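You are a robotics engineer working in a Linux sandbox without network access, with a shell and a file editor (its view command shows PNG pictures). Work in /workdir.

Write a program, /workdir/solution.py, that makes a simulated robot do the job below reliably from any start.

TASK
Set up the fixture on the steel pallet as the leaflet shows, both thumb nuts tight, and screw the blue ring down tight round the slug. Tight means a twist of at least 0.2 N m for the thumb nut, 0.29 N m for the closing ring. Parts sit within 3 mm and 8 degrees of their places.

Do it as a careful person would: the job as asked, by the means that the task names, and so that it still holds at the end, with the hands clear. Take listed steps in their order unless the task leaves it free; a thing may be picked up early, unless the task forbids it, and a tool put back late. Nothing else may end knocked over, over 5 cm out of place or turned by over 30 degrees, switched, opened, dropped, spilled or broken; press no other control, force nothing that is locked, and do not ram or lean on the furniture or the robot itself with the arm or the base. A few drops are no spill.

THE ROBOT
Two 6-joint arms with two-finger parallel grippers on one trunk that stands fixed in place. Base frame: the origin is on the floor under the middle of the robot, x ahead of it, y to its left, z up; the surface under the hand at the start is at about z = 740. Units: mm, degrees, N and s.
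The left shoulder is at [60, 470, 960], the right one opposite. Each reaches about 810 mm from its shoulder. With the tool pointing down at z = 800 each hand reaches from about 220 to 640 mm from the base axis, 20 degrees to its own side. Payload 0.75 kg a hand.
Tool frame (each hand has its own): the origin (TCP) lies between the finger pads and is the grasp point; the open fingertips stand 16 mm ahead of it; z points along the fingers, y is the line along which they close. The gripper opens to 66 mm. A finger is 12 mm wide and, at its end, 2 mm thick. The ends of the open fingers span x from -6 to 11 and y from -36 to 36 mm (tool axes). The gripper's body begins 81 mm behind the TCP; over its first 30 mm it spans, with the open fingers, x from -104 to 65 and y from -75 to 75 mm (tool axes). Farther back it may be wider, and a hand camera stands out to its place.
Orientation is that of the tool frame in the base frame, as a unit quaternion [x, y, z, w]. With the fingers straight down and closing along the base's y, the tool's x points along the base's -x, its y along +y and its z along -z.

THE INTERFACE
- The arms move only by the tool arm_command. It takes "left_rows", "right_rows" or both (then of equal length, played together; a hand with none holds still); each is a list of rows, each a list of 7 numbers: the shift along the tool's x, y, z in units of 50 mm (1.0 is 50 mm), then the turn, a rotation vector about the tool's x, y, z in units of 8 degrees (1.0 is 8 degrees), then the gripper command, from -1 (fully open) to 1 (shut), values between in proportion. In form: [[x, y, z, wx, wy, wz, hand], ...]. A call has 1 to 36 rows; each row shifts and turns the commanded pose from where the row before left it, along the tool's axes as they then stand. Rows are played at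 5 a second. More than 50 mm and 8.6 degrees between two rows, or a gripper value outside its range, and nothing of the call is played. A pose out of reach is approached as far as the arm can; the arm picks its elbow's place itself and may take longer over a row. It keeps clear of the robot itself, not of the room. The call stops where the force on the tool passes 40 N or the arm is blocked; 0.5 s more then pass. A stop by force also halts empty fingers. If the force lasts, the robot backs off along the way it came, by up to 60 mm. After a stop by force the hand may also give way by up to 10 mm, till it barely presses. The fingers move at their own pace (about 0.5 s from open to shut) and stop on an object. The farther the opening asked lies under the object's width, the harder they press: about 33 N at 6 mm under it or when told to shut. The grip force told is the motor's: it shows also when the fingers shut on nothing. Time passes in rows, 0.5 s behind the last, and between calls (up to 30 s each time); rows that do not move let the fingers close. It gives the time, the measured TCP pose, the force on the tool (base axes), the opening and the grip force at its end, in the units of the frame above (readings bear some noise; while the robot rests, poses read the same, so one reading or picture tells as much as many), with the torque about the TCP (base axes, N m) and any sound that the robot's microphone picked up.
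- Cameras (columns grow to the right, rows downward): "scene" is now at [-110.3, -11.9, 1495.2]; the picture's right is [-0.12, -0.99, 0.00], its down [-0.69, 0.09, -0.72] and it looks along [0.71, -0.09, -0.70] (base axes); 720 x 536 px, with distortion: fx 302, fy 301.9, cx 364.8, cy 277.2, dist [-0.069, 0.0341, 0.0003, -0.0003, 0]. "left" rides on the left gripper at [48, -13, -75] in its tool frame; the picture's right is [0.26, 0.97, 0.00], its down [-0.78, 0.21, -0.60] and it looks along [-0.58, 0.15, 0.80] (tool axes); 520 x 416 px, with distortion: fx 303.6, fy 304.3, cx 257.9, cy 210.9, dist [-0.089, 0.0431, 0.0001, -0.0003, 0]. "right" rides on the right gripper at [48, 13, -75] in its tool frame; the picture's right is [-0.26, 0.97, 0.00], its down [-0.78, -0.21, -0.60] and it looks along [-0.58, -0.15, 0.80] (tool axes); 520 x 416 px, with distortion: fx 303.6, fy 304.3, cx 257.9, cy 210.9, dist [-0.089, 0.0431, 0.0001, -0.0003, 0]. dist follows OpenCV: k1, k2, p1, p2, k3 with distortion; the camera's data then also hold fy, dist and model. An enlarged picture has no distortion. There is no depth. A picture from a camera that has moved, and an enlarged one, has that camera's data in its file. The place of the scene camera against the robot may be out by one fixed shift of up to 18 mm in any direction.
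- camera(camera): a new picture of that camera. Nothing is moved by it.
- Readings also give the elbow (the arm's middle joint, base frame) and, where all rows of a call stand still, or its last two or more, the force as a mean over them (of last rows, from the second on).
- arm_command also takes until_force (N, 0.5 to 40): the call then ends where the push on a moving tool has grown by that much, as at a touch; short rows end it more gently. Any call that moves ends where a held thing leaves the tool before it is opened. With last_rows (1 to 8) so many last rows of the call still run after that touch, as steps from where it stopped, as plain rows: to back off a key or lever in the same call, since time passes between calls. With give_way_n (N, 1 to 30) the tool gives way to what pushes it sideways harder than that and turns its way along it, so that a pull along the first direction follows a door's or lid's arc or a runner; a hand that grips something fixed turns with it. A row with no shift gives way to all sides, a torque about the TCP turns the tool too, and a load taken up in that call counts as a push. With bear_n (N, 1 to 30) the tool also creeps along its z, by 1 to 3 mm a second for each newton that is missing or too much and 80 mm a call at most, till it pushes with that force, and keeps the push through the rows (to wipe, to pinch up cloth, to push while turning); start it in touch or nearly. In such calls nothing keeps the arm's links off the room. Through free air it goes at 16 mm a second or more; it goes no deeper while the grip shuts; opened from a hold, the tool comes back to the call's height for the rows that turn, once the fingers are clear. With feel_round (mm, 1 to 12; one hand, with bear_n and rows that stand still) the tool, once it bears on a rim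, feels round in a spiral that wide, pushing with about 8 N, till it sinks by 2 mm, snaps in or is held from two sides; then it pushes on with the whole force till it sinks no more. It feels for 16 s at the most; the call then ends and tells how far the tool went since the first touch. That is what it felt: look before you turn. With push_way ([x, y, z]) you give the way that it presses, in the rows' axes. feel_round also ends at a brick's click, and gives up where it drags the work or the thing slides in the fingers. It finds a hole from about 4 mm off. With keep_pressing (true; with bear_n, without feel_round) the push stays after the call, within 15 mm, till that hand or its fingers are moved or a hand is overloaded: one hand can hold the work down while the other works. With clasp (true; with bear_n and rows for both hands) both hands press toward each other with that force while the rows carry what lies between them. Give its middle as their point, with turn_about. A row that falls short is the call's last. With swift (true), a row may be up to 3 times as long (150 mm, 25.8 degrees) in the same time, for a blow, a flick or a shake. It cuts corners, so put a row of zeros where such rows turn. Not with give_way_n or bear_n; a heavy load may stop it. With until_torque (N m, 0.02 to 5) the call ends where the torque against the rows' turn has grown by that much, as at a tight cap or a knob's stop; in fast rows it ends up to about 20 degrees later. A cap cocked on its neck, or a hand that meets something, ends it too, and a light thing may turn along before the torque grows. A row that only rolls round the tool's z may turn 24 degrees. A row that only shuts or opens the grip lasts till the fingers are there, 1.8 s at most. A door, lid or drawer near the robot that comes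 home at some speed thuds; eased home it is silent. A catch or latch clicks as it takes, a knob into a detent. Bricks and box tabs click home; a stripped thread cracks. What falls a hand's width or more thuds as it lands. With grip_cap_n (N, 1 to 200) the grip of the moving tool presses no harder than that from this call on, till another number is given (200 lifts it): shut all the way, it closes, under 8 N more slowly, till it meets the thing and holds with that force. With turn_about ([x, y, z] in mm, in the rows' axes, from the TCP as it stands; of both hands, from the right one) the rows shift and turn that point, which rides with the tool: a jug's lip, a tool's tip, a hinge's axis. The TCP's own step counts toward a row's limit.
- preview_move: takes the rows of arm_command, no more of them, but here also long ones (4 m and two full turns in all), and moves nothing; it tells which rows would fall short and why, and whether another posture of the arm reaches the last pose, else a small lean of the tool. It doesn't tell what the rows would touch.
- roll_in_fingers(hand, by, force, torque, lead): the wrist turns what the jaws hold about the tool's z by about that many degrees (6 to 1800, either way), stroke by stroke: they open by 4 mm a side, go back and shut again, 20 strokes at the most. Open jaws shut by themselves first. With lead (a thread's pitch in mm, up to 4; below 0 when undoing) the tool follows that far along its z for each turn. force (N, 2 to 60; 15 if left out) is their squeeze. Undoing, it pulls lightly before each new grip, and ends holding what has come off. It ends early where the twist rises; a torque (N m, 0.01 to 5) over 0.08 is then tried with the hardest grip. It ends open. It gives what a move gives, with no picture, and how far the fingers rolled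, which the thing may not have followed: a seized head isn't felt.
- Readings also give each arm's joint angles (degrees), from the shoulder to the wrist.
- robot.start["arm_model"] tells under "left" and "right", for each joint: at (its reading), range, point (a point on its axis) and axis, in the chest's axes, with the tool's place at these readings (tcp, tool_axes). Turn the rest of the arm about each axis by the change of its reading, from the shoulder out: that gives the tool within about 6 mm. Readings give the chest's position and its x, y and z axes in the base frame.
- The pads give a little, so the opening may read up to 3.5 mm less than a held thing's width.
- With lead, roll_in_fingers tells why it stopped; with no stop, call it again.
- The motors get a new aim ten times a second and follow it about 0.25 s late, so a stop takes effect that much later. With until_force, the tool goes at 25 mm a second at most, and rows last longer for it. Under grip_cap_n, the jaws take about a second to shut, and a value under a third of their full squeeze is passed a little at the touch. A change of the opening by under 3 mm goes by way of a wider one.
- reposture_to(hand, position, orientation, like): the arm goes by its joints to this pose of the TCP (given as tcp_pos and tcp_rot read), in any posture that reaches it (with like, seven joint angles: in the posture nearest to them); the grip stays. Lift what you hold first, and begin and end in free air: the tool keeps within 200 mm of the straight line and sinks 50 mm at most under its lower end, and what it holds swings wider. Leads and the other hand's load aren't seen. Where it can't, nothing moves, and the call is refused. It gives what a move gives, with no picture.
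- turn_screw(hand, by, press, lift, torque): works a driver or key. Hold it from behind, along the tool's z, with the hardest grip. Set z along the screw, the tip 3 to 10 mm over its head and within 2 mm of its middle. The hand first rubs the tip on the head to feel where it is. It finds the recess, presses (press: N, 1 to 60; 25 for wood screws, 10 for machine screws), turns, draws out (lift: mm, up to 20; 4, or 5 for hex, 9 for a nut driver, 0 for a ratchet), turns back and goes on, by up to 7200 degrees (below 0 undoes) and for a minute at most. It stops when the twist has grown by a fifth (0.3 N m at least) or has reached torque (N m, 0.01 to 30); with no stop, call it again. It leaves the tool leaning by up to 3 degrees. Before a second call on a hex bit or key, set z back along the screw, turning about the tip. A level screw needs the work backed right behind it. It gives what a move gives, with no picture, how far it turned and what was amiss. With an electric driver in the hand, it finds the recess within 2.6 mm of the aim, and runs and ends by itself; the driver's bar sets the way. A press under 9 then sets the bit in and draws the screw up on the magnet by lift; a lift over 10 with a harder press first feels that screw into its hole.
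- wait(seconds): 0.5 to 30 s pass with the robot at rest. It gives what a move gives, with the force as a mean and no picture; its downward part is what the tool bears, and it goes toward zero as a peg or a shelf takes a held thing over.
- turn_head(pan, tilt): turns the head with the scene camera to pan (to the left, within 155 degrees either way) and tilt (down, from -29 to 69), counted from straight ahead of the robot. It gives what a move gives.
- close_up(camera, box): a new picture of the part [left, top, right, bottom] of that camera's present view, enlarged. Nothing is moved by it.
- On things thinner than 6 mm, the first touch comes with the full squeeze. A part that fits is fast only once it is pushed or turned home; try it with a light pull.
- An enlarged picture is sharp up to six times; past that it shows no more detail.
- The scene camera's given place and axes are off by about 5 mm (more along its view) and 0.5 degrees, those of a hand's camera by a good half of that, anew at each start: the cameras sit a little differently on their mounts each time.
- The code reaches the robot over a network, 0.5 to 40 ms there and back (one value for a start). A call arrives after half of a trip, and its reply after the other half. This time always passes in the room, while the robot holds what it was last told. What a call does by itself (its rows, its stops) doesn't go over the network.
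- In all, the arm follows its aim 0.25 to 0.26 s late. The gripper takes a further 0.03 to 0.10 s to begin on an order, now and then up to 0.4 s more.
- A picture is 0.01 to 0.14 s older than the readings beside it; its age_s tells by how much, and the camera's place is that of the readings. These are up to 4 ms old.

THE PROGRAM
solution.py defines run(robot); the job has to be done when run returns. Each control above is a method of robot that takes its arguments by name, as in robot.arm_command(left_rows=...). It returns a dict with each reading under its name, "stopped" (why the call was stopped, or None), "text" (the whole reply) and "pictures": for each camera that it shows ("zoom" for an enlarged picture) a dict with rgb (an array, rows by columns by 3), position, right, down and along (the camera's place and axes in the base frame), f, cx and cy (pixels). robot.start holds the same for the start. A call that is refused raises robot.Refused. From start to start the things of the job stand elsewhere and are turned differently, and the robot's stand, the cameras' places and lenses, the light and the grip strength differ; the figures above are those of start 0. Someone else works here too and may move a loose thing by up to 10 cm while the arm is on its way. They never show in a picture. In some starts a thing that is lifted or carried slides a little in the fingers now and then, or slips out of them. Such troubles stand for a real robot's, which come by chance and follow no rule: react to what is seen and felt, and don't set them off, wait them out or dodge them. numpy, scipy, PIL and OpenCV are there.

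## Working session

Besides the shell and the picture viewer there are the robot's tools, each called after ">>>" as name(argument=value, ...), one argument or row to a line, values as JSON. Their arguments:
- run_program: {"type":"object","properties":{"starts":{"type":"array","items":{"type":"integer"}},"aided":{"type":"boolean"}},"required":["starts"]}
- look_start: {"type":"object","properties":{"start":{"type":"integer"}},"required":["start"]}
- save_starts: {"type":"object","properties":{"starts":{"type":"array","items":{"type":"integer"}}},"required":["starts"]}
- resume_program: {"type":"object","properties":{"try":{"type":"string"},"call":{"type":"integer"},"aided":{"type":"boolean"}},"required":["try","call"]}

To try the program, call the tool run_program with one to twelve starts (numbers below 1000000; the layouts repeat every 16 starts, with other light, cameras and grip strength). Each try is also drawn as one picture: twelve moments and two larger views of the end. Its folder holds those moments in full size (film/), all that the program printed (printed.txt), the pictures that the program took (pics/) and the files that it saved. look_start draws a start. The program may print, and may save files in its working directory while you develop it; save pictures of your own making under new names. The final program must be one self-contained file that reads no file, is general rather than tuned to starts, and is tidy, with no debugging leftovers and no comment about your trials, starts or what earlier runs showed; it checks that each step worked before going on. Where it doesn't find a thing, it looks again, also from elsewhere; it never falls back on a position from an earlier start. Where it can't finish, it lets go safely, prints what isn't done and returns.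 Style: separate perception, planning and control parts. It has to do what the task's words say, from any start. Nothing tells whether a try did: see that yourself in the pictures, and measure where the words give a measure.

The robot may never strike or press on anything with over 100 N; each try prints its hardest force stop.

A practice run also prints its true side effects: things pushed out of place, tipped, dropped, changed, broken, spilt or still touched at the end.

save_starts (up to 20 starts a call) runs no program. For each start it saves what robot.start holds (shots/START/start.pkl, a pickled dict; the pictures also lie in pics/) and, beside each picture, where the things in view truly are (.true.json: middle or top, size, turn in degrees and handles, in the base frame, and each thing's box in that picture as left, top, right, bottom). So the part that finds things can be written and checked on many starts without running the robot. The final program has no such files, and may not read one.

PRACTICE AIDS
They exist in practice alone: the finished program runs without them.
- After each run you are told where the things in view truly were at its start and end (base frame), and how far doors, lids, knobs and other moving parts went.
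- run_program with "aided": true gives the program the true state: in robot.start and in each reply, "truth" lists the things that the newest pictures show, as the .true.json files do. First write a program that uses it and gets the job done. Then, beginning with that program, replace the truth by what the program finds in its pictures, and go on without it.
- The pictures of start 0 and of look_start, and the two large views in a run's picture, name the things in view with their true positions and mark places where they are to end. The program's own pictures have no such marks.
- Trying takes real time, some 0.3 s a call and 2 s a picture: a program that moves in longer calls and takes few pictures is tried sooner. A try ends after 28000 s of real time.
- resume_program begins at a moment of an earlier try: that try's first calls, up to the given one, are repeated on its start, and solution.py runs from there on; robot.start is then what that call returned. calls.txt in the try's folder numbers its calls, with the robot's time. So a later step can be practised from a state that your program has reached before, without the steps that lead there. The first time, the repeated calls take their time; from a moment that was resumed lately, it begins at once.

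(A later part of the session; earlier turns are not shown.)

>>> run_program(
  starts=[160,162,163,164,165,168,170,172,173,174],
  aided=true,
)

```text
start 160: the program ran to its end; ended at 851 s after 582 calls; force stops 0; side effects: none; picture: runs/037_start160/film.png
truly, at the start (base frame, mm): dowel pin middle [330.0, -83.0, 778.0], turned 179.0 degrees; dowel pin middle [284.0, 174.0, 778.0], turned 12.0 degrees; riser plate middle [395.0, 135.0, 765.0], turned -90.0 degrees; chuck body middle [541.0, 228.0, 775.0], turned -93.0 degrees; soft jaw middle [400.0, -185.0, 777.0], turned -90.0 degrees; soft jaw middle [400.0, -260.0, 777.0], turned -90.0 degrees; slim aluminium slug middle [534.0, -77.0, 787.0], turned 17.0 degrees; thumb nut middle [533.0, -345.0, 748.0], turned 95.0 degrees; thumb nut middle [487.0, -65.0, 766.0], turned 14.0 degrees; closing ring middle [445.0, -339.0, 765.0], turned 173.0 degrees; steel pallet middle [400.0, -50.0, 792.0], turned -90.0 degrees; fixture kit board middle [410.0, -50.0, 759.0], turned -90.0 degrees; fixture leaflet middle [768.0, -42.0, 873.0], turned -89.0 degrees
truly, at the end (base frame, mm): dowel pin middle [400.0, -13.0, 784.0], turned -150.0 degrees; dowel pin middle [400.0, -89.0, 784.0], turned 129.0 degrees; riser plate middle [400.0, -51.0, 787.0], turned 90.0 degrees; chuck body middle [400.0, -51.0, 812.0], turned 90.0 degrees; soft jaw middle [390.0, -51.0, 825.0], turned 90.0 degrees; soft jaw middle [410.0, -51.0, 825.0], turned -91.0 degrees; slim aluminium slug middle [400.0, -51.0, 835.0], turned 16.0 degrees; thumb nut middle [399.0, -112.0, 814.0], turned 44.0 degrees; thumb nut middle [400.0, 12.0, 814.0], turned 9.0 degrees; closing ring middle [400.0, -51.0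, 833.0], turned -88.0 degrees; white banded end mill middle [509.0, 399.0, 781.0], turned -90.0 degrees; yellow collet middle [509.0, 451.0, 760.0], turned -90.0 degrees; yellow banded spot drill middle [557.0, 399.0, 781.0], turned -90.0 degrees; knurled collet nut middle [490.0, 330.0, 752.0], turned 90.0 degrees; blue collet middle [557.0, 451.0, 760.0], turned -90.0 degrees; red banded ball mill middle [605.0, 399.0, 781.0], turned -90.0 degrees
A thumb nut bears a twist of 0.33 N m.
A thumb nut bears a twist of 0.32 N m.
The ring bears a twist of 0.48 N m.
The fixture is set up, and both nuts and the ring are tight.
real 1161 cpu 129

start 162: the program ran to its end; ended at 1071 s after 658 calls; force stops 0; side effects: none; picture: runs/037_start162/film.png
truly, at the start (base frame, mm): dowel pin middle [347.0, -24.0, 778.0], turned 150.0 degrees; dowel pin middle [380.0, -202.0, 778.0], turned 134.0 degrees; riser plate middle [450.0, 164.0, 765.0], turned -78.0 degrees; chuck body middle [582.0, 219.0, 776.0], turned 178.0 degrees; soft jaw middle [450.0, -185.0, 777.0], turned -90.0 degrees; soft jaw middle [450.0, -260.0, 777.0], turned -90.0 degrees; slim aluminium slug middle [411.0, -353.0, 752.0], turned 0.0 degrees; thumb nut middle [333.0, -337.0, 748.0], turned -134.0 degrees; thumb nut middle [622.0, -308.0, 751.0], turned -49.0 degrees; closing ring middle [315.0, -172.0, 773.0], turned -106.0 degrees; steel pallet middle [450.0, -50.0, 792.0], turned -90.0 degrees; fixture kit board middle [460.0, -50.0, 759.0], turned -90.0 degrees; knurled collet nut middle [540.0, 330.0, 752.0], turned 90.0 degrees; knurled collet nut middle [606.0, 330.0, 752.0], turned 90.0 degrees; fixture leaflet middle [767.0, -55.0, 873.0], turned -96.0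 degrees
truly, at the end (base frame, mm): dowel pin middle [450.0, -89.0, 784.0], turned 180.0 degrees; dowel pin middle [450.0, -13.0, 784.0], turned 166.0 degrees; riser plate middle [450.0, -51.0, 787.0], turned -90.0 degrees; chuck body middle [450.0, -52.0, 812.0], turned 90.0 degrees; soft jaw middle [440.0, -51.0, 825.0], turned 90.0 degrees; soft jaw middle [460.0, -52.0, 825.0], turned -90.0 degrees; slim aluminium slug middle [450.0, -51.0, 835.0], turned 10.0 degrees; thumb nut middle [449.0, -113.0, 814.0], turned 143.0 degrees; thumb nut middle [450.0, 11.0, 814.0], turned -122.0 degrees; closing ring middle [450.0, -52.0, 833.0], turned -117.0 degrees; white banded end mill middle [559.0, 399.0, 781.0], turned -90.0 degrees; yellow collet middle [559.0, 451.0, 760.0], turned -90.0 degrees; knurled collet nut middle [540.0, 330.0, 752.0], turned 90.0 degrees; yellow banded spot drill middle [607.0, 399.0, 781.0], turned -90.0 degrees; blue collet middle [607.0, 451.0, 760.0], turned -90.0 degrees; red banded ball mill middle [655.0, 399.0, 781.0], turned -90.0 degrees
A thumb nut bears a twist of 0.31 N m.
A thumb nut bears a twist of 0.31 N m.
The ring bears a twist of 0.69 N m.
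The fixture is set up, and both nuts and the ring are tight.
real 1377 cpu 146

start 163: the program ran to its end; ended at 887 s after 603 calls; force stops 0; side effects: none; picture: runs/037_start163/film.png
truly, at the start (base frame, mm): dowel pin middle [308.0, 190.0, 778.0], turned 180.0 degrees; dowel pin middle [443.0, -64.0, 778.0], turned 172.0 degrees; riser plate middle [409.0, 323.0, 765.0], turned -99.0 degrees; chuck body middle [555.0, 125.0, 776.0], turned -80.0 degrees; soft jaw middle [400.0, -85.0, 777.0], turned -90.0 degrees; soft jaw middle [400.0, -160.0, 777.0], turned -90.0 degrees; slim aluminium slug middle [295.0, 109.0, 787.0], turned -135.0 degrees; thumb nut middle [536.0, -202.0, 766.0], turned 107.0 degrees; thumb nut middle [452.0, -105.0, 766.0], turned 51.0 degrees; closing ring middle [294.0, 3.0, 773.0], turned -180.0 degrees; steel pallet middle [400.0, 50.0, 792.0], turned -90.0 degrees; fixture kit board middle [410.0, 50.0, 759.0], turned -90.0 degrees; knurled collet nut middle [490.0, 430.0, 752.0], turned 90.0 degrees; knurled collet nut middle [556.0, 430.0, 752.0], turned 90.0 degrees; white banded end mill middle [509.0, 499.0, 781.0], turned -90.0 degrees; yellow banded spot drill middle [557.0, 499.0, 781.0], turned -90.0 degrees
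truly, at the end (base frame, mm): dowel pin middle [400.0, 13.0, 784.0], turned 133.0 degrees; dowel pin middle [400.0, 89.0, 784.0], turned -173.0 degrees; riser plate middle [401.0, 51.0, 787.0], turned 90.0 degrees; chuck body middle [400.0, 51.0, 812.0], turned -90.0 degrees; slim aluminium slug middle [401.0, 51.0, 835.0], turned -119.0 degrees; thumb nut middle [400.0, 113.0, 814.0], turned 112.0 degrees; thumb nut middle [400.0, -11.0, 814.0], turned 15.0 degrees; closing ring middle [400.0, 51.0, 833.0], turned 167.0 degrees; white banded end mill middle [509.0, 499.0, 781.0], turned -90.0 degrees; knurled collet nut middle [490.0, 430.0, 752.0], turned 90.0 degrees; yellow collet middle [509.0, 551.0, 760.0], turned -90.0 degrees; yellow banded spot drill middle [557.0, 499.0, 781.0], turned -90.0 degrees; knurled collet nut middle [556.0, 430.0, 752.0], turned 90.0 degrees; blue collet middle [557.0, 551.0, 760.0], turned -90.0 degrees; red banded ball mill middle [605.0, 499.0, 781.0], turned -90.0 degrees; red collet middle [605.0, 551.0, 760.0], turned -90.0 degrees
A thumb nut bears a twist of 0.33 N m.
A thumb nut bears a twist of 0.35 N m.
The ring bears a twist of 0.48 N m.
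The fixture is set up, and both nuts and the ring are tight.
real 1166 cpu 129

start 164: the program ran to its end; ended at 1175 s after 753 calls; force stops 0; side effects: none; picture: runs/037_start164/film.png
truly, at the start (base frame, mm): dowel pin middle [412.0, 249.0, 778.0], turned 80.0 degrees; dowel pin middle [333.0, 281.0, 778.0], turned 109.0 degrees; riser plate middle [507.0, 227.0, 765.0], turned -84.0 degrees; chuck body middle [635.0, 161.0, 768.0], turned 94.0 degrees; soft jaw middle [450.0, -85.0, 777.0], turned -90.0 degrees; soft jaw middle [450.0, -160.0, 777.0], turned -90.0 degrees; slim aluminium slug middle [397.0, 165.0, 787.0], turned -135.0 degrees; thumb nut middle [605.0, -49.0, 766.0], turned 146.0 degrees; thumb nut middle [446.0, -240.0, 748.0], turned -163.0 degrees; closing ring middle [529.0, -202.0, 773.0], turned -160.0 degrees; steel pallet middle [450.0, 50.0, 792.0], turned -90.0 degrees; fixture kit board middle [460.0, 50.0, 759.0], turned -90.0 degrees; knurled collet nut middle [540.0, 430.0, 752.0], turned 90.0 degrees; white banded end mill middle [559.0, 499.0, 781.0], turned -90.0 degrees; knurled collet nut middle [606.0, 430.0, 752.0], turned 90.0 degrees; yellow banded spot drill middle [607.0, 499.0, 781.0], turned -90.0 degrees
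truly, at the end (base frame, mm): dowel pin middle [450.0, 88.0, 784.0], turned 20.0 degrees; dowel pin middle [449.0, 12.0, 784.0], turned 50.0 degrees; riser plate middle [449.0, 50.0, 787.0], turned -90.0 degrees; chuck body middle [450.0, 50.0, 812.0], turned 90.0 degrees; slim aluminium slug middle [449.0, 50.0, 835.0], turned -136.0 degrees; thumb nut middle [449.0, 112.0, 814.0], turned 154.0 degrees; thumb nut middle [448.0, -12.0, 814.0], turned 139.0 degrees; closing ring middle [450.0, 50.0, 833.0], turned -158.0 degrees; white banded end mill middle [559.0, 499.0, 781.0], turned -90.0 degrees; knurled collet nut middle [540.0, 430.0, 752.0], turned 90.0 degrees; yellow collet middle [559.0, 551.0, 760.0], turned -90.0 degrees; yellow banded spot drill middle [607.0, 499.0, 781.0], turned -90.0 degrees; knurled collet nut middle [606.0, 430.0, 752.0], turned 90.0 degrees; blue collet middle [607.0, 551.0, 760.0], turned -90.0 degrees; red banded ball mill middle [655.0, 499.0, 781.0], turned -90.0 degrees; red collet middle [655.0, 551.0, 760.0], turned -90.0 degrees
A thumb nut bears a twist of 0.30 N m.
A thumb nut bears a twist of 0.33 N m.
The ring bears a twist of 0.48 N m.
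The fixture is set up, and both nuts and the ring are tight.
real 1487 cpu 154

start 165: the program ran to its end; ended at 904 s after 611 calls; force stops 0; side effects: none; picture: runs/037_start165/film.png
truly, at the start (base frame, mm): dowel pin middle [362.0, 30.0, 778.0], turned -169.0 degrees; dowel pin middle [417.0, -46.0, 778.0], turned 78.0 degrees; riser plate middle [445.0, 285.0, 765.0], turned -90.0 degrees; chuck body middle [577.0, 253.0, 776.0], turned 85.0 degrees; soft jaw middle [450.0, -35.0, 777.0], turned -90.0 degrees; soft jaw middle [450.0, -110.0, 777.0], turned -90.0 degrees; slim aluminium slug middle [399.0, -142.0, 787.0], turned -51.0 degrees; thumb nut middle [299.0, -103.0, 752.0], turned 42.0 degrees; thumb nut middle [518.0, -152.0, 766.0], turned -25.0 degrees; closing ring middle [608.0, 111.0, 773.0], turned 152.0 degrees; steel pallet middle [450.0, 100.0, 792.0], turned -90.0 degrees; fixture kit board middle [460.0, 100.0, 759.0], turned -90.0 degrees; knurled collet nut middle [540.0, 480.0, 752.0], turned 90.0 degrees; fixture leaflet middle [814.0, 82.0, 873.0], turned -81.0 degrees
truly, at the end (base frame, mm): dowel pin middle [450.0, 62.0, 784.0], turned 163.0 degrees; dowel pin middle [450.0, 138.0, 784.0], turned 55.0 degrees; riser plate middle [450.0, 100.0, 787.0], turned -90.0 degrees; chuck body middle [451.0, 100.0, 812.0], turned 90.0 degrees; soft jaw middle [461.0, 100.0, 825.0], turned -91.0 degrees; soft jaw middle [440.0, 100.0, 825.0], turned 92.0 degrees; slim aluminium slug middle [450.0, 100.0, 835.0], turned -25.0 degrees; thumb nut middle [450.0, 163.0, 814.0], turned -117.0 degrees; thumb nut middle [450.0, 39.0, 814.0], turned -10.0 degrees; closing ring middle [451.0, 100.0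, 833.0], turned 109.0 degrees; white banded end mill middle [559.0, 549.0, 781.0], turned -90.0 degrees; knurled collet nut middle [540.0, 480.0, 752.0], turned 90.0 degrees; yellow collet middle [559.0, 601.0, 760.0], turned -90.0 degrees; yellow banded spot drill middle [607.0, 549.0, 781.0], turned -90.0 degrees; knurled collet nut middle [606.0, 480.0, 752.0], turned 90.0 degrees; blue collet middle [607.0, 601.0, 760.0], turned -90.0 degrees
Trying again, because the chuck slipped out of the fingers.
Trying again, because the nut slipped out of the fingers.
A thumb nut bears a twist of 0.31 N m.
A thumb nut bears a twist of 0.33 N m.
The ring bears a twist of 0.49 N m.
The fixture is set up, and both nuts and the ring are tight.
real 1203 cpu 154

start 168: the program ran to its end; ended at 925 s after 613 calls; force stops 0; side effects: none; picture: runs/037_start168/film.png
truly, at the start (base frame, mm): dowel pin middle [365.0, -55.0, 778.0], turned -90.0 degrees; dowel pin middle [567.0, -119.0, 778.0], turned -92.0 degrees; riser plate middle [380.0, 180.0, 760.0], turned -180.0 degrees; chuck body middle [619.0, 98.0, 774.0], turned 104.0 degrees; soft jaw middle [450.0, -235.0, 777.0], turned -90.0 degrees; soft jaw middle [450.0, -310.0, 777.0], turned -90.0 degrees; slim aluminium slug middle [262.0, -270.0, 752.0], turned -90.0 degrees; thumb nut middle [434.0, 43.0, 766.0], turned 103.0 degrees; thumb nut middle [532.0, -172.0, 766.0], turned -19.0 degrees; closing ring middle [400.0, -275.0, 773.0], turned 180.0 degrees; steel pallet middle [450.0, -100.0, 792.0], turned -90.0 degrees; fixture kit board middle [460.0, -100.0, 759.0], turned -90.0 degrees; knurled collet nut middle [540.0, 280.0, 752.0], turned 90.0 degrees; knurled collet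 nut middle [606.0, 280.0, 752.0], turned 90.0 degrees; white banded end mill middle [559.0, 349.0, 781.0], turned -90.0 degrees
truly, at the end (base frame, mm): dowel pin middle [450.0, -63.0, 784.0], turned -57.0 degrees; dowel pin middle [449.0, -139.0, 784.0], turned -34.0 degrees; riser plate middle [449.0, -101.0, 787.0], turned 90.0 degrees; chuck body middle [450.0, -101.0, 812.0], turned 90.0 degrees; soft jaw middle [460.0, -101.0, 825.0], turned -90.0 degrees; slim aluminium slug middle [449.0, -101.0, 835.0], turned -81.0 degrees; thumb nut middle [449.0, -39.0, 814.0], turned 65.0 degrees; thumb nut middle [449.0, -163.0, 814.0], turned -56.0 degrees; closing ring middle [450.0, -101.0, 833.0], turned 177.0 degrees; yellow collet middle [559.0, 401.0, 760.0], turned -90.0 degrees; white banded end mill middle [559.0, 349.0, 781.0], turned -90.0 degrees; blue collet middle [607.0, 401.0, 760.0], turned -90.0 degrees; yellow banded spot drill middle [607.0, 349.0, 781.0], turned -90.0 degrees; knurled collet nut middle [540.0, 280.0, 752.0], turned 90.0 degrees; red collet middle [655.0, 401.0, 760.0], turned -90.0 degrees; red banded ball mill middle [655.0, 349.0, 781.0], turned -90.0 degrees
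Trying again, because the arm was stopped: stopped in row 9 (left hand): the arm was blocked; the commanded pose is now the measured one.
A thumb nut bears a twist of 0.34 N m.
A thumb nut bears a twist of 0.33 N m.
The ring bears a twist of 0.47 N m.
The fixture is set up, and both nuts and the ring are tight.
real 1226 cpu 180

start 170: the program ran to its end; ended at 1047 s after 687 calls; force stops 0; side effects: none; picture: runs/037_start170/film.png
truly, at the start (base frame, mm): dowel pin middle [336.0, 259.0, 778.0], turned 87.0 degrees; dowel pin middle [322.0, 197.0, 778.0], turned -19.0 degrees; riser plate middle [448.0, 212.0, 765.0], turned -96.0 degrees; chuck body middle [548.0, 265.0, 776.0], turned -109.0 degrees; soft jaw middle [450.0, -135.0, 777.0], turned -90.0 degrees; soft jaw middle [450.0, -210.0, 777.0], turned -90.0 degrees; slim aluminium slug middle [314.0, 60.0, 787.0], turned -5.0 degrees; thumb nut middle [346.0, -39.0, 766.0], turned -119.0 degrees; thumb nut middle [638.0, -223.0, 748.0], turned 8.0 degrees; closing ring middle [622.0, -54.0, 768.0], turned 56.0 degrees; steel pallet middle [450.0, 0.0, 792.0], turned -90.0 degrees; fixture kit board middle [460.0, 0.0, 759.0], turned -90.0 degrees
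truly, at the end (base frame, mm): dowel pin middle [450.0, -38.0, 784.0], turned 27.0 degrees; dowel pin middle [450.0, 38.0, 784.0], turned -62.0 degrees; riser plate middle [450.0, 0.0, 787.0], turned 89.0 degrees; chuck body middle [449.0, 0.0, 812.0], turned -90.0 degrees; soft jaw middle [460.0, -1.0, 825.0], turned -90.0 degrees; slim aluminium slug middle [450.0, -1.0, 835.0], turned 11.0 degrees; thumb nut middle [450.0, -62.0, 814.0], turned -151.0 degrees; thumb nut middle [450.0, 62.0, 814.0], turned 34.0 degrees; closing ring middle [449.0, 0.0, 833.0], turned 50.0 degrees; white banded end mill middle [559.0, 449.0, 781.0], turned -90.0 degrees; yellow collet middle [559.0, 501.0, 760.0], turned -90.0 degrees; knurled collet nut middle [540.0, 380.0, 752.0], turned 90.0 degrees; yellow banded spot drill middle [607.0, 449.0, 781.0], turned -90.0 degrees; blue collet middle [607.0, 501.0, 760.0], turned -90.0 degrees; knurled collet nut middle [606.0, 380.0, 752.0], turned 90.0 degrees; red banded ball mill middle [655.0, 449.0, 781.0], turned -90.0 degrees
A thumb nut bears a twist of 0.33 N m.
A thumb nut bears a twist of 0.38 N m.
The ring bears a twist of 0.54 N m.
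The fixture is set up, and both nuts and the ring are tight.
real 1330 cpu 144

start 172: the program ran to its end; ended at 837 s after 566 calls; force stops 0; side effects: none; picture: runs/037_start172/film.png
truly, at the start (base frame, mm): dowel pin middle [331.0, -130.0, 778.0], turned -25.0 degrees; dowel pin middle [491.0, -65.0, 778.0], turned -136.0 degrees; riser plate middle [348.0, 244.0, 759.0], turned 18.0 degrees; chuck body middle [541.0, 44.0, 776.0], turned -179.0 degrees; soft jaw middle [400.0, -185.0, 777.0], turned -90.0 degrees; soft jaw middle [400.0, -260.0, 777.0], turned -90.0 degrees; slim aluminium slug middle [444.0, -262.0, 787.0], turned 9.0 degrees; thumb nut middle [548.0, -303.0, 766.0], turned -1.0 degrees; thumb nut middle [358.0, -273.0, 766.0], turned -159.0 degrees; closing ring middle [553.0, -99.0, 773.0], turned -121.0 degrees; steel pallet middle [400.0, -50.0, 792.0], turned -90.0 degrees; fixture kit board middle [410.0, -50.0, 759.0], turned -90.0 degrees
truly, at the end (base frame, mm): dowel pin middle [400.0, -88.0, 784.0], turned 18.0 degrees; dowel pin middle [400.0, -12.0, 784.0], turned -104.0 degrees; riser plate middle [400.0, -50.0, 787.0], turned 90.0 degrees; chuck body middle [400.0, -51.0, 812.0], turned 90.0 degrees; soft jaw middle [390.0, -50.0, 825.0], turned 92.0 degrees; soft jaw middle [410.0, -50.0, 825.0], turned -92.0 degrees; slim aluminium slug middle [400.0, -50.0, 835.0], turned 38.0 degrees; thumb nut middle [400.0, 12.0, 814.0], turned 9.0 degrees; thumb nut middle [399.0, -112.0, 814.0], turned -167.0 degrees; closing ring middle [400.0, -51.0, 833.0], turned -119.0 degrees; white banded end mill middle [509.0, 399.0, 781.0], turned -90.0 degrees; yellow collet middle [509.0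, 451.0, 760.0], turned -90.0 degrees; yellow banded spot drill middle [557.0, 399.0, 781.0], turned -90.0 degrees; knurled collet nut middle [490.0, 330.0, 752.0], turned 90.0 degrees; blue collet middle [557.0, 451.0, 760.0], turned -90.0 degrees; red banded ball mill middle [605.0, 399.0, 781.0], turned -90.0 degrees
Trying again, because the riser is not where it was.
A thumb nut bears a twist of 0.36 N m.
A thumb nut bears a twist of 0.32 N m.
The ring bears a twist of 0.45 N m.
The fixture is set up, and both nuts and the ring are tight.
real 1160 cpu 140

start 173: the program ran to its end; ended at 944 s after 610 calls; force stops 0; side effects: none; picture: runs/037_start173/film.png
truly, at the start (base frame, mm): dowel pin middle [289.0, 188.0, 778.0], turned -116.0 degrees; dowel pin middle [322.0, 50.0, 778.0], turned 175.0 degrees; riser plate middle [395.0, 235.0, 765.0], turned -90.0 degrees; chuck body middle [510.0, 288.0, 776.0], turned 51.0 degrees; soft jaw middle [400.0, -85.0, 777.0], turned -90.0 degrees; soft jaw middle [400.0, -160.0, 777.0], turned -90.0 degrees; slim aluminium slug middle [475.0, -146.0, 787.0], turned -75.0 degrees; thumb nut middle [573.0, 63.0, 751.0], turned 36.0 degrees; thumb nut middle [536.0, -39.0, 766.0], turned 35.0 degrees; closing ring middle [263.0, -225.0, 765.0], turned 102.0 degrees; steel pallet middle [400.0, 50.0, 792.0], turned -90.0 degrees; fixture kit board middle [410.0, 50.0, 759.0], turned -90.0 degrees; knurled collet nut middle [490.0, 430.0, 752.0], turned 90.0 degrees; knurled collet nut middle [556.0, 430.0, 752.0], turned 90.0 degrees; white banded end mill middle [509.0, 499.0, 781.0], turned -90.0 degrees; yellow banded spot drill middle [557.0, 499.0, 781.0], turned -90.0 degrees
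truly, at the end (base frame, mm): dowel pin middle [400.0, 12.0, 784.0], turned -168.0 degrees; dowel pin middle [400.0, 88.0, 784.0], turned 146.0 degrees; riser plate middle [400.0, 50.0, 787.0], turned -90.0 degrees; chuck body middle [400.0, 51.0, 812.0], turned 90.0 degrees; slim aluminium slug middle [400.0, 51.0, 835.0], turned -58.0 degrees; thumb nut middle [400.0, 113.0, 814.0], turned -142.0 degrees; thumb nut middle [399.0, -11.0, 814.0], turned -30.0 degrees; closing ring middle [400.0, 51.0, 833.0], turned -91.0 degrees; white banded end mill middle [509.0, 499.0, 781.0], turned -90.0 degrees; knurled collet nut middle [490.0, 430.0, 752.0], turned 90.0 degrees; yellow collet middle [509.0, 551.0, 760.0], turned -90.0 degrees; yellow banded spot drill middle [557.0, 499.0, 781.0], turned -90.0 degrees; blue collet middle [557.0, 551.0, 760.0], turned -90.0 degrees; knurled collet nut middle [556.0, 430.0, 752.0], turned 90.0 degrees; red banded ball mill middle [605.0, 499.0, 781.0], turned -90.0 degrees; red collet middle [605.0, 551.0, 760.0], turned -90.0 degrees
Trying again, because the chuck is not where it was.
A thumb nut bears a twist of 0.34 N m.
A thumb nut bears a twist of 0.32 N m.
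The ring bears a twist of 0.49 N m.
The fixture is set up, and both nuts and the ring are tight.
real 1256 cpu 183

start 174: the program ran to its end; ended at 624 s after 368 calls; force stops 0; side effects: none; picture: runs/037_start174/film.png
truly, at the start (base frame, mm): dowel pin middle [470.0, 215.0, 778.0], turned -169.0 degrees; dowel pin middle [511.0, 215.0, 778.0], turned -15.0 degrees; riser plate middle [495.0, 315.0, 765.0], turned -27.0 degrees; chuck body middle [541.0, 16.0, 776.0], turned -97.0 degrees; soft jaw middle [400.0, -85.0, 777.0], turned -90.0 degrees; soft jaw middle [400.0, -160.0, 777.0], turned -90.0 degrees; slim aluminium slug middle [550.0, 171.0, 787.0], turned 94.0 degrees; thumb nut middle [417.0, -262.0, 748.0], turned -85.0 degrees; thumb nut middle [352.0, -160.0, 766.0], turned 86.0 degrees; closing ring middle [528.0, -173.0, 773.0], turned 92.0 degrees; steel pallet middle [400.0, 50.0, 792.0], turned -90.0 degrees; fixture kit board middle [410.0, 50.0, 759.0], turned -90.0 degrees; knurled collet nut middle [490.0, 430.0, 752.0], turned 90.0 degrees; fixture leaflet middle [705.0, 132.0, 873.0], turned -88.0 degrees; white banded end mill middle [509.0, 499.0, 781.0], turned -90.0 degrees; knurled collet nut middle [556.0, 430.0, 752.0], turned 90.0 degrees
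truly, at the end (base frame, mm): dowel pin middle [400.0, 88.0, 784.0], turned 130.0 degrees; dowel pin middle [400.0, 12.0, 784.0], turned -75.0 degrees; riser plate middle [400.0, 49.0, 787.0], turned -90.0 degrees; chuck body middle [400.0, 50.0, 812.0], turned -90.0 degrees; soft jaw middle [400.0, -85.0, 777.0], turned -90.0 degrees; soft jaw middle [400.0, -160.0, 777.0], turned -90.0 degrees; slim aluminium slug middle [550.0, 171.0, 787.0], turned 94.0 degrees; thumb nut middle [534.0, 414.0, 753.0], turned 43.0 degrees; thumb nut middle [400.0, -12.0, 814.0], turned 66.0 degrees; closing ring middle [528.0, -173.0, 773.0], turned 92.0 degrees; white banded end mill middle [509.0, 499.0, 781.0], turned -90.0 degrees; knurled collet nut middle [490.0, 430.0, 752.0], turned 90.0 degrees; yellow collet middle [509.0, 551.0, 760.0], turned -90.0 degrees; yellow banded spot drill middle [557.0, 499.0, 781.0], turned -90.0 degrees; knurled collet nut middle [558.0, 431.0, 752.0], turned 89.0 degrees; blue collet middle [557.0, 551.0, 760.0], turned -90.0 degrees
A thumb nut bears a twist of 0.35 N m.
Trying again, because the nut slipped out of the fingers.
Trying again, because no hand can take the nut.
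Trying again, because no hand can take the nut.
Trying again, because the nut is not where it was.
Trying again, because the nut is not where it was.
Trying again, because the nut is not where it was.
Giving up, because the nut is not where it was.
Not done: a thumb nut is not in place; a soft jaw is not in place; a soft jaw is not in place; the slug is not in place; the ring is not in place.
real 1017 cpu 266
```

```bash
cd /workdir; awk '/BORNE/{n++} n>=1' runs/037_start174/log.txt | cut -c1-260; grep -B6 -A6 "blocked" runs/037_start168/log.txt | cut -c1-240
```

```text
BORNE a thumb nut 0.35000000000000003
PLAN nut right cost 21.77 lean -165 depth 2 seat False [ 433.58 -259.35  748.76] [ 0.02 -0.   -1.  ] [ 324.56 -148.1   775.  ] [-0.  0. -1.]
   look36 c259 t414 r d [-0.7 -0.3  1.6 -0.5  0.6  0.5] q0.76 nut0.83 0.8s
   look37 c262 t418 r d [-0.4 -0.2 -0.4  0.1  0.  -0. ] q0.74 nut0.77![3 0 0]t179/180 0.2s
   look38 c269 t425 r d [ 0.4  0.9 -0.8  0.4 -0.1 -0.1] q0.70 nut0.77 hold [ 1.2 -0.3 -2.5 -0.3  3.6 -0.3] 1.6s
PLAN nut left cost 14.18 lean -138 depth 4 seat False [ 325.3  -146.91  766.5 ] [-0.  0. -1.] [373.89 188.16 771.  ] [ 0.86  0.51 -0.  ]
   look39 c278 t454 l d [ 0.3  0.2  0.4  0.  -0.   0. ] q0.77 nut0.80 0.3s
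   look40 c281 t457 l d [-0.1 -0.2  0.4 -0.1 -0.  -0. ] q0.78 nut0.81 0.4s
   look41 c287 t466 l d [-0.1 -0.  -1.  -0.   0.3  0. ] q0.88 nut0.85 hold [ 1.   0.2 -0.7  0.  -1.1  0.2] 1.0s
PLAN nut left cost 4.13 lean 42 depth 6.5 seat True [381.65 191.75 771.  ] [ 0.86  0.51 -0.  ] [413.17 113.91 806.  ] [0. 0. 1.]
   look42 c298 t488 l d [ 0.8 -0.1  0.1  0.1 -0.2  0.1] q0.78 nut0.68 1.0s
   look43 c302 t496 l d [-0.4  0.1 -0.1 -0.   0.1 -0. ] q0.78 nut0.76 0.7s
   CALL 305 arm_command {} | t: 509.8 / left joints allow a turn about the tool's z of: [160.0, -180.0] / stopped in row 26 (left hand): the held thing left the tool; the commanded pose is now the measured one
SETBACK the nut slipped out of the fingers
SURVEY2 c314 6s pallet0.91 holder0.96 ring0.75![ 2  2 -1]t0/0 jaw0.86 jaw0.88 slug0.71 nut0.66![-11   1  -2]t43/90 missing []
SETBACK no hand can take the nut
SURVEY3 c320 6s pallet0.91 holder0.96 ring0.75![ 2  2 -1]t0/0 jaw0.86 jaw0.88 slug0.71 nut0.56![-14 150  -1]t51/90 missing []
SETBACK no hand can take the nut
SURVEY4 c326 6s pallet0.91 holder0.96 ring0.75![ 2  2 -1]t0/0 jaw0.86 jaw0.88 slug0.71 nut0.59![-8  0 -3]t15/90 missing []
PLAN nut left cost 1.36 lean 15 depth 6.5 seat True [539.73 416.07 750.25] [0.12 0.23 0.97] [413.06 113.94 806.  ] [0. 0. 1.]
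   look44 c330 t553 l d [-0.1  1.2  1.7 -0.  -0.1 -0.1] q0.61 nut0.49![-8 -1 -2]t19/90 0.4s
SETBACK the nut is not where it was
SURVEY5 c338 6s pallet0.91 holder0.96 ring0.75![ 2  2 -1]t0/0 jaw0.86 jaw0.88 slug0.71 nut0.59![-8  0 -3]t15/90 missing []
PLAN nut left cost 1.36 lean -20 depth 4 seat True [539.8  416.1  750.24] [0.12 0.23 0.97] [413.07 113.94 806.  ] [0. 0. 1.]
   look45 c342 t576 l d [ 1.1 -2.9  4.8 -0.3 -0.3 -0.2] q0.40 nut0.39![-8  0 -3]t13/90 0.4s
SETBACK the nut is not where it was
SURVEY6 c350 7s pallet0.91 holder0.96 ring0.75![ 2  2 -1]t0/0 jaw0.86 jaw0.88 slug0.71 missing ['nut']
SURVEY7 c362 7s pallet0.91 holder0.96 ring0.75![ 2  2 -1]t0/0 jaw0.86 jaw0.88 slug0.71 nut0.58![-8  0 -3]t17/90 missing []
PLAN nut left cost 1.79 lean -20 depth 4 seat True [539.94 415.79 750.43] [0.1  0.27 0.96] [413.03 113.96 806.  ] [0. 0. 1.]
   look46 c366 t612 l d [-12.6   6.3  -4.    0.2   2.3   0.1] q0.46 nut0.46![-8  0 -3]t17/90 0.4s
SETBACK the nut is not where it was
Traceback (most recent call last):
  File "/workdir/dev/_built.py", line 2788, in run
    job.work()
    ~~~~~~~~^^
  File "/workdir/dev/_built.py", line 2674, in work
    self.complete(seats)
    ~~~~~~~~~~~~~^^^^^^^
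  File "/workdir/dev/_built.py", line 2876, in complete
    checkpoint(seats[0].kind, self); _complete(self, seats)
                                     ~~~~~~~~~^^^^^^^^^^^^^
  File "/workdir/dev/_built.py", line 2702, in complete
    raise Setback(trouble or f'{seats[0].name} does not get to its place')
<run_path>.Setback: the nut is not where it was

   look18 c126 t184 r d [-0.2 -0.  -0.2 -0.   0.   0. ] q0.80 pallet0.89 board0.93 riser0.90 pin0.34 pin0.66 1.0s
   gauge 0.1 [-0.28 -0.22] 0.3 0.90
CHECKPOINT chuck 126
PLAN chuck left cost 7.37 lean -55 depth 7 seat False [617.28  89.81 772.98] [ 0.36 -0.01  0.93] [ 358.14 -109.5   776.81] [ 0.18 -0.18  0.97]
   look19 c131 t197 l d [ 3.8 -2.1  3.3 -0.5 -0.6  0.1] q0.86 chuck0.86 0.8s
   look20 c135 t201 l d [ 0.   0.1 -0.1 -0.   0.1  0. ] q0.82 chuck0.80 0.4s
   CALL 143 arm_command {} | t: 221.3 / left joints allow a turn about the tool's z of: [190.0, -160.0] / stops so far: 1 / stopped in row 9 (left hand): the arm was blocked; the commanded pose is now the measured one
SETBACK the arm was stopped: stopped in row 9 (left hand): the arm was blocked; the commanded pose is now the measured one
   look21 c148 t230 l d [-2.  -0.2 -2.8  0.2  0.3 -0.1] q0.72 chuck0.89 hold [ -6.6   0.5   5.8  -4.2 -23.1  -3.3] 1.4s
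SURVEY2 c160 8s pallet0.93 holder0.94 ring0.74 slug0.87 jaw0.77 nut0.80 nut0.77 chuck0.90 jaw0.71 missing []
PLAN chuck right cost 0.00 lean 0 depth 7 seat True [359.82 -48.89 775.91] [-0.  0.  1.] [ 447.45 -108.05  794.  ] [-0.  0.  1.]
   look22 c163 t258 r d [-0.3  0.5 -0.2  0.  -0.2  0.2] q0.84 chuck0.81 0.4s
   look23 c166 t261 r d [ 0.1 -0.3 -0.  -0.  -0.   0. ] q0.82 chuck0.83 0.4s
   look24 c172 t268 r d [ 0.1  0.   0.3  0.1  0.  -0.1] q0.84 chuck0.86 hold [ 0.2 -0.1 -0.3 -0.   0.1  0.2] 0.9s
```

View /workdir/runs/037_start174/survey2.jpg

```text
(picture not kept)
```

```bash
cd /workdir/dev; python3 looks.py 037_start174 44 45 46; python3 - <<'EOF'
import cv2
im=cv2.imread('/workdir/runs/037_start174/survey2_raw.jpg')[180:340,200:380]
cv2.imwrite('/workdir/v/b.png',cv2.resize(im,None,fx=5,fy=5,interpolation=cv2.INTER_CUBIC))
EOF
cat t28.py; cat ../src/c_vision.py
```

```text
from lib import *
run,n,kind=sys.argv[1],int(sys.argv[2]),sys.argv[3]
v,bs,tr=loadsurvey(run,n); known=[Body(k,p) for k,p,l in bs]
for b,(k,p,l) in zip(known,bs): b.loose=l
if len(sys.argv)>4: known=[b for b in known if not (b.kind==kind and b.loose)]
t=time.time(); F=Finder(v,known[1]); sc,b=F.find(kind,known); print(sc,b.middle,b.axis,angle_between(b.axis,Z),time.time()-t)
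print([(t['name'],t['centre'],t['tilt']) for n,t in [(0,t) for t in tr] if kind in t['name']][-2:])
im=draw(v,known+[b]); c=v.project(b.middle)[0].astype(int); cv2.imwrite('/workdir/v/a.png',cv2.resize(im[max(c[1]-170,0):c[1]+170,max(c[0]-250,0):c[0]+250],None,fx=2,fy=2))


# =====================================================================================
# PERCEPTION
# =====================================================================================

class Body:
    """A shape at a pose in the world; sigma tells how uncertain the pose of a loose one is."""

    def __init__(self, kind, pose, shape=None):
        self.kind, self.pose, self.shape = kind, pose, shape or SHAPES[kind]
        self.sigma, self.loose, self.seen = None, False, 0.7

    @property
    def middle(self):
        return carry(self.pose, self.shape.middle)

    @property
    def axis(self):
        return self.pose[:3, 2]

    @property
    def tilted(self):
        return abs(self.axis[2]) < np.cos(np.radians(1.5))

    @property
    def skin(self):
        return carry(self.pose, self.shape.skin)

    def distance(self, points):
        return self.shape.distance(carry(inverse(self.pose), points))

    def resembles(self, other):
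        """Whether another body is of the same kind and lies much the same way at much the same place."""
        turns = np.abs((self.pose[:3, :3] * other.pose[:3, :3]).sum(0))[2 * (self.kind in ROUND_KINDS):]
        return other.kind == self.kind and norm(other.middle - self.middle) < 8 and turns.min() > 0.96

    def at(self, pose):
        return Body(self.kind, pose, self.shape)


class View:
    """An undistorted picture and the pose of its camera."""

    BINS = 12

    def __init__(self, picture):
        self.rgb = np.ascontiguousarray(picture['rgb'])
        self.f, self.centre = picture['f'], np.array([picture['cx'], picture['cy']])
        axes = np.array([picture['right'], picture['down'], picture['along']], float).T
        u, _, vt = np.linalg.svd(axes)
        self.pose = frame(u @ vt, picture['position'])
        self.size = np.array(self.rgb.shape[1::-1])
        self.tone = cv2.GaussianBlur(np.log(self.rgb.astype(np.float32) + 30), (0, 0), 0.8)
        self._maps, self._padded = {}, (None, None)

    @property
    def eye(self):
        return self.pose[:3, 3]

    def project(self, points):
        local = (points - self.eye) @ self.pose[:3, :3]
        depth = np.maximum(local[..., 2], 1e-3)
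        return local[..., :2] / depth[..., None] * self.f + self.centre, depth

    def rays(self, pixels):
        flat = (np.asarray(pixels, float) - self.centre) / self.f
        return np.concatenate([flat, np.ones(flat.shape[:-1] + (1,))], -1) @ self.pose[:3, :3].T

    def on_level(self, pixels, z):
        rays = self.rays(pixels)
        return self.eye + rays * ((z - self.eye[2]) / rays[..., 2:])

    def contains(self, pixels, margin=3):
        return ((pixels > margin) & (pixels < self.size - 1 - margin)).all(-1)

    def sample(self, image, pixels):
        pixels = np.asarray(pixels, np.float32)
        return cv2.remap(image, pixels, None, cv2.INTER_LINEAR, borderMode=cv2.BORDER_REPLICATE)

    def edges(self):
        """How much like an edge each pixel looks, from 0 to 255, for each direction."""
        gx, gy = (cv2.Scharr(self.tone, cv2.CV_32F, 1 - k, k, scale=1 / 32) for k in (0, 1))
        xx, xy, yy = (cv2.GaussianBlur(np.einsum('ijk,ijk->ij', a, b) / 3, (0, 0), 0.8) for a, b in ((gx, gx), (gx, gy), (gy, gy)))
        sharp = np.sqrt(np.hypot(xx - yy, 2 * xy))
        sharp = (sharp - 0.6 * cv2.GaussianBlur(sharp, (0, 0), 3)).clip(0)
        strength, way = 255 * sharp / (sharp + 0.008), np.arctan2(2 * xy, xx - yy)
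        return [cv2.convertScaleAbs(strength * np.cos(way - np.float32(2 * np.pi * k / self.BINS)).clip(0) ** 4)
                for k in range(self.BINS)]

    def edge_maps(self, cell):
        """The same for cells of so many pixels."""
        if cell not in self._maps:
            kernel = cv2.getStructuringElement(cv2.MORPH_ELLIPSE, (cell // 2 * 2 + 1,) * 2)
            self._maps[cell] = np.stack([cv2.GaussianBlur(cv2.dilate(edges, kernel), (0, 0), cell / 3)[::cell, ::cell]
                                         for edges in self.edges])
        return self._maps[cell]

    def slide(self, pixels, bins, weights, reach, cell):
        """Sums of the edge likeness of some points, for all shifts of up to reach cells across the picture."""
        if self._padded[0] != (reach, cell):
            maps = np.pad(self.edge_maps(cell), ((0, 0), (reach, reach), (reach, reach)), constant_values=38)
            self._padded = (reach, cell), np.lib.stride_tricks.sliding_window_view(maps, (2 * reach + 1,) * 2, (1, 2))
        windows = self._padded[1]
        u, v = np.round(pixels / cell).astype(int).clip(0, np.array(windows.shape[2:0:-1]) - 1).T
        return np.tensordot(np.float32(weights / 255), np.float32(windows[bins, v, u]), 1)


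class Trace:
    """The edge points of a body that a view should show, with other bodies in the way."""

    def __init__(self, view, body, others=(), margin=3):
        points, tangents, weights = body.shape.outline(carry(inverse(body.pose), view.eye))
        world = carry(body.pose, points)
        pixels, depth = view.project(world)
        along = (view.project(world + 0.1 * tangents @ body.pose[:3, :3].T)[0] - pixels) / 0.1
        weights = weights * (np.hypot(*along.T) * depth / view.f / 0.45).clip(0, 1)  # an edge seen end-on tells little
        keep = np.flatnonzero(view.contains(pixels, margin) & (depth > 15))
        for other in others:
            if other is not body and len(keep):
                keep = keep[~hidden(world[keep], view.eye, other)]
        self.view, self.body, self.total = view, body, weights.sum()
        self.local, self.weights, self.pixels = points[keep], weights[keep], pixels[keep]
        self.scale, self.normals = view.f / depth[keep], unit(along[keep])[:, ::-1] * (1, -1)

    def __len__(self):
        return len(self.weights)

    @property
    def bins(self):
        angles = np.arctan2(self.normals[:, 1], self.normals[:, 0])
        return np.round(angles / np.pi * View.BINS).astype(int) % View.BINS

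    def match(self, reach_mm, reach_px):
        """Finds for each point the likeliest sharp edge across it."""
        reach = np.minimum(reach_px + reach_mm * self.scale, 40)
        steps = np.arange(-int(reach.max()) - 4, int(reach.max()) + 5)
        across = self.pixels[:, None] + steps[:, None] * self.normals[:, None]
        along = self.normals[:, None, ::-1] * (1.2, -1.2)
        tone = sum(self.view.sample(self.view.tone, across + k * along) for k in (-1, 0, 1)) / 3
        slope = np.sqrt(((tone[:, 2:] - tone[:, :-2]) ** 2).mean(2)) / 2
        before, here, after = slope[:, 2:-4], slope[:, 3:-3], slope[:, 4:-2]
        sharp = here - 0.7 * np.minimum(slope[:, :-6], slope[:, 6:])
        strength = (sharp / (sharp.clip(0) + 0.012)).clip(0) * ((here >= before) & (here > after))
        steps = steps[4:-4]
        merit = strength * np.exp(-(steps / reach[:, None]) ** 2) * (np.abs(steps) <= reach[:, None])
        rows, best = np.arange(len(self)), merit.argmax(1)
        a, b, c = before[rows, best], here[rows, best], after[rows, best]
        self.offsets = steps[best] + (0.5 * (c - a) / np.maximum(2 * b - a - c, 1e-9)).clip(-0.5, 0.5)
        self.strength = np.where(merit[rows, best] > 0, strength[rows, best], 0)
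        self.found = self.pixels + self.offsets[:, None] * self.normals
        return self

    def support(self):
        """The weight of the points that lie on an edge of the picture."""
        if not len(self):
            return 0.0
        self.match(0.25, 1.2)
        close = np.exp(-(self.offsets / (0.9 + 0.22 * self.scale)) ** 2)
        return float((self.weights * close * ((self.strength - 0.12) / 0.3).clip(0, 1)).sum())


def hidden(points, eye, body):
    ways = unit(eye - points)
    rel = body.middle - points
    beside = np.linalg.norm(rel - ways * (rel * ways).sum(1, keepdims=True).clip(0), axis=1)
    result = np.zeros(len(points), bool)
    near = np.flatnonzero(beside < body.shape.radius)
    if len(near) and not (body.kind == 'palm' and norm(eye - body.middle) < body.shape.radius):
        back = inverse(body.pose)
        starts, eye = carry(back, points[near] + 2.5 * ways[near]), carry(back, eye)
        result[near] = np.any([solid.blocks(starts, eye, 0.3) for solid in body.shape.solids], axis=0)
    return result


class Freedom:
    """Bodies and views that may move together in a fit, and how far that is expected."""

    def __init__(self, members, about, sigma, axes=None):
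        self.members, self.about = list(members), np.array(about, float)
        self.twist = np.zeros(6)
        basis = np.kron(np.eye(2), np.eye(3) if axes is None else axes)
        self.covariance = basis @ (np.diag(sigma ** 2) if sigma.ndim == 1 else sigma) @ basis.T
        self.information = np.linalg.inv(self.covariance)

    def holds(self, member):
        return any(member is m for m in self.members)

    def move(self, twist):
        motion = screw(twist, self.about)
        for member in self.members:
            member.pose = motion @ member.pose
        self.about = self.about + twist[:3]
        self.twist = self.twist + twist

    def state(self):
        return [member.pose for member in self.members], self.twist, self.about, self.covariance

    def restore(self, state):
        poses, self.twist, self.about, self.covariance = state
        for member, pose in zip(self.members, poses):
            member.pose = pose

    def surprise(self):
        return float(self.twist @ self.information @ self.twist)


FINE = ((0.7, 2.0), (0.4, 1.5), (0.3, 1.2))
WIDE = ((2.0, 4.0), (1.2, 3.0)) + FINE


def fit(views, bodies, freedoms, others=(), rounds=WIDE):
    """Moves the freedoms until the bodies' edges lie on those of the views."""
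    fit_pairs([(view, body, others) for view in views for body in bodies], freedoms, rounds)


def fit_pairs(pairs, freedoms, rounds):
    prior = np.zeros((6 * len(freedoms),) * 2)
    for i, freedom in enumerate(freedoms):
        prior[6 * i:6 * i + 6, 6 * i:6 * i + 6] = freedom.information
    normal = prior
    for reach_mm, reach_px in rounds:
        traces = [Trace(view, body, others) for view, body, others in pairs
                  if any(f.holds(view) != f.holds(body) for f in freedoms)]
        traces = [trace.match(reach_mm, reach_px) for trace in traces if len(trace) > 3]
        for width in (0.8, 0.5, 0.35):
            normal, pull = prior.copy(), -prior @ np.concatenate([f.twist for f in freedoms])
            for trace in traces:
                view, points = trace.view, carry(trace.body.pose, trace.local)
                pixels, depth = view.project(points)
                misses = ((trace.found - pixels) * trace.normals).sum(1)
                slant = (trace.normals * (pixels - view.centre)).sum(1, keepdims=True)
                push = np.hstack([trace.normals * view.f, -slant]) / depth[:, None] @ view.pose[:3, :3].T
                rows = np.hstack([(f.holds(trace.body) - f.holds(view))
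                                  * np.hstack([push, np.cross(points - f.about, push)]) for f in freedoms])
                tolerance = width * (reach_px + reach_mm * trace.scale)
                weights = trace.weights * trace.strength / (1 + (misses / tolerance) ** 2) ** 2
                weights = weights / (0.8 + 0.3 * trace.scale) ** 2
                normal += rows.T @ (rows * weights[:, None])
                pull += rows.T @ (weights * misses)
            step = np.linalg.solve(normal, pull)
            for i, freedom in enumerate(freedoms):
                freedom.move(step[6 * i:6 * i + 6])
    covariance = np.linalg.inv(normal)
    for i, freedom in enumerate(freedoms):
        freedom.covariance = covariance[6 * i:6 * i + 6, 6 * i:6 * i + 6]


def agreement(views, body, others=()):
    """The share of a body's visible edges that the views confirm, and the share that is visible."""
    traces = [Trace(view, body, others) for view in views]
    shown = sum(trace.weights.sum() for trace in traces)
    visible = max(trace.weights.sum() / max(trace.total, 1) for trace in traces)
    return sum(trace.support() for trace in traces) / max(shown, 8), visible


def support(views, bodies, others):
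    """The weight of the bodies' edges that the views confirm."""
    return sum(Trace(view, body, others).support() for view in views for body in bodies)


def levelled(move, way):
    """The level move that looks like a given one to an eye that looks down this way."""
    return move - unit(way) * move[2] / min(unit(way)[2], -0.3)


def best_shifts(view, bodies, others, reach_mm, count=1, cell_mm=1.0):
    """The shifts across the view that best lay the bodies' edges on the picture's."""
    traces = [t for t in (Trace(view, body, others) for body in bodies) if len(t)]
    if not traces:
        return []
    scale = np.median(np.concatenate([trace.scale for trace in traces]))
    cell = int(np.clip(round(scale * cell_mm), 2, 8))
    reach = int(reach_mm * scale / cell) + 1
    sums = sum(view.slide(trace.pixels, trace.bins, trace.weights, reach, cell) for trace in traces)
    sums = sums / max(sum(trace.weights.sum() for trace in traces), 20)
    rows, columns = np.nonzero(sums >= cv2.dilate(sums, np.ones((5, 5))))
    middle = np.mean(np.vstack([trace.pixels for trace in traces]), 0)
    result = []
    for i in np.argsort(-sums[rows, columns])[:count]:
        rays = view.rays([middle, middle + cell * np.array([columns[i] - reach, rows[i] - reach])])
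        result.append((float(sums[rows[i], columns[i]]), (unit(rays[1]) * norm(rays[0]) - rays[0]) * view.f / scale))
    return result


def best_twists(view, traces, freedom, trials, random, cell=4):
    """Twists of a freedom, which holds the view, that lay the traces well on the picture's edges."""
    points = np.vstack([carry(trace.body.pose, trace.local) for trace in traces])
    bins, weights = (np.concatenate([getattr(trace, name) for trace in traces]) for name in ('bins', 'weights'))
    step = len(points) // 400 + 1
    points, bins, weights = points[::step], bins[::step], weights[::step] * step

    def pixels(twist):
        return view.project(carry(inverse(screw(twist, freedom.about)), points))[0]

    drift = np.stack([(pixels(1e-3 * way) - pixels(0 * way)).mean(0) / 1e-3 for way in np.eye(6)], 1)
    doubt = drift @ freedom.covariance @ drift.T
    gain = freedom.covariance @ drift.T @ np.linalg.inv(doubt)
    reach = int(min(3.5 * np.sqrt(doubt.diagonal().max()) / cell + 3, 24))
    found = []
    for trial in [np.zeros(6), *random.multivariate_normal(np.zeros(6), freedom.covariance, trials)]:
        trial = trial - gain @ drift @ trial
        sums = view.slide(pixels(trial), bins, weights, reach, cell)
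        row, column = np.unravel_index(sums.argmax(), sums.shape)
        found.append((sums.max(), trial + gain @ (cell * np.array([column - reach, row - reach]))))
    chosen = []
    for _, twist in sorted(found, key=lambda entry: -entry[0]):
        if len(chosen) < 2 + trials // 50 and all(np.abs(pixels(twist) - pixels(other)).mean() > 2 for other in chosen):
            chosen.append(twist)
    return chosen
```

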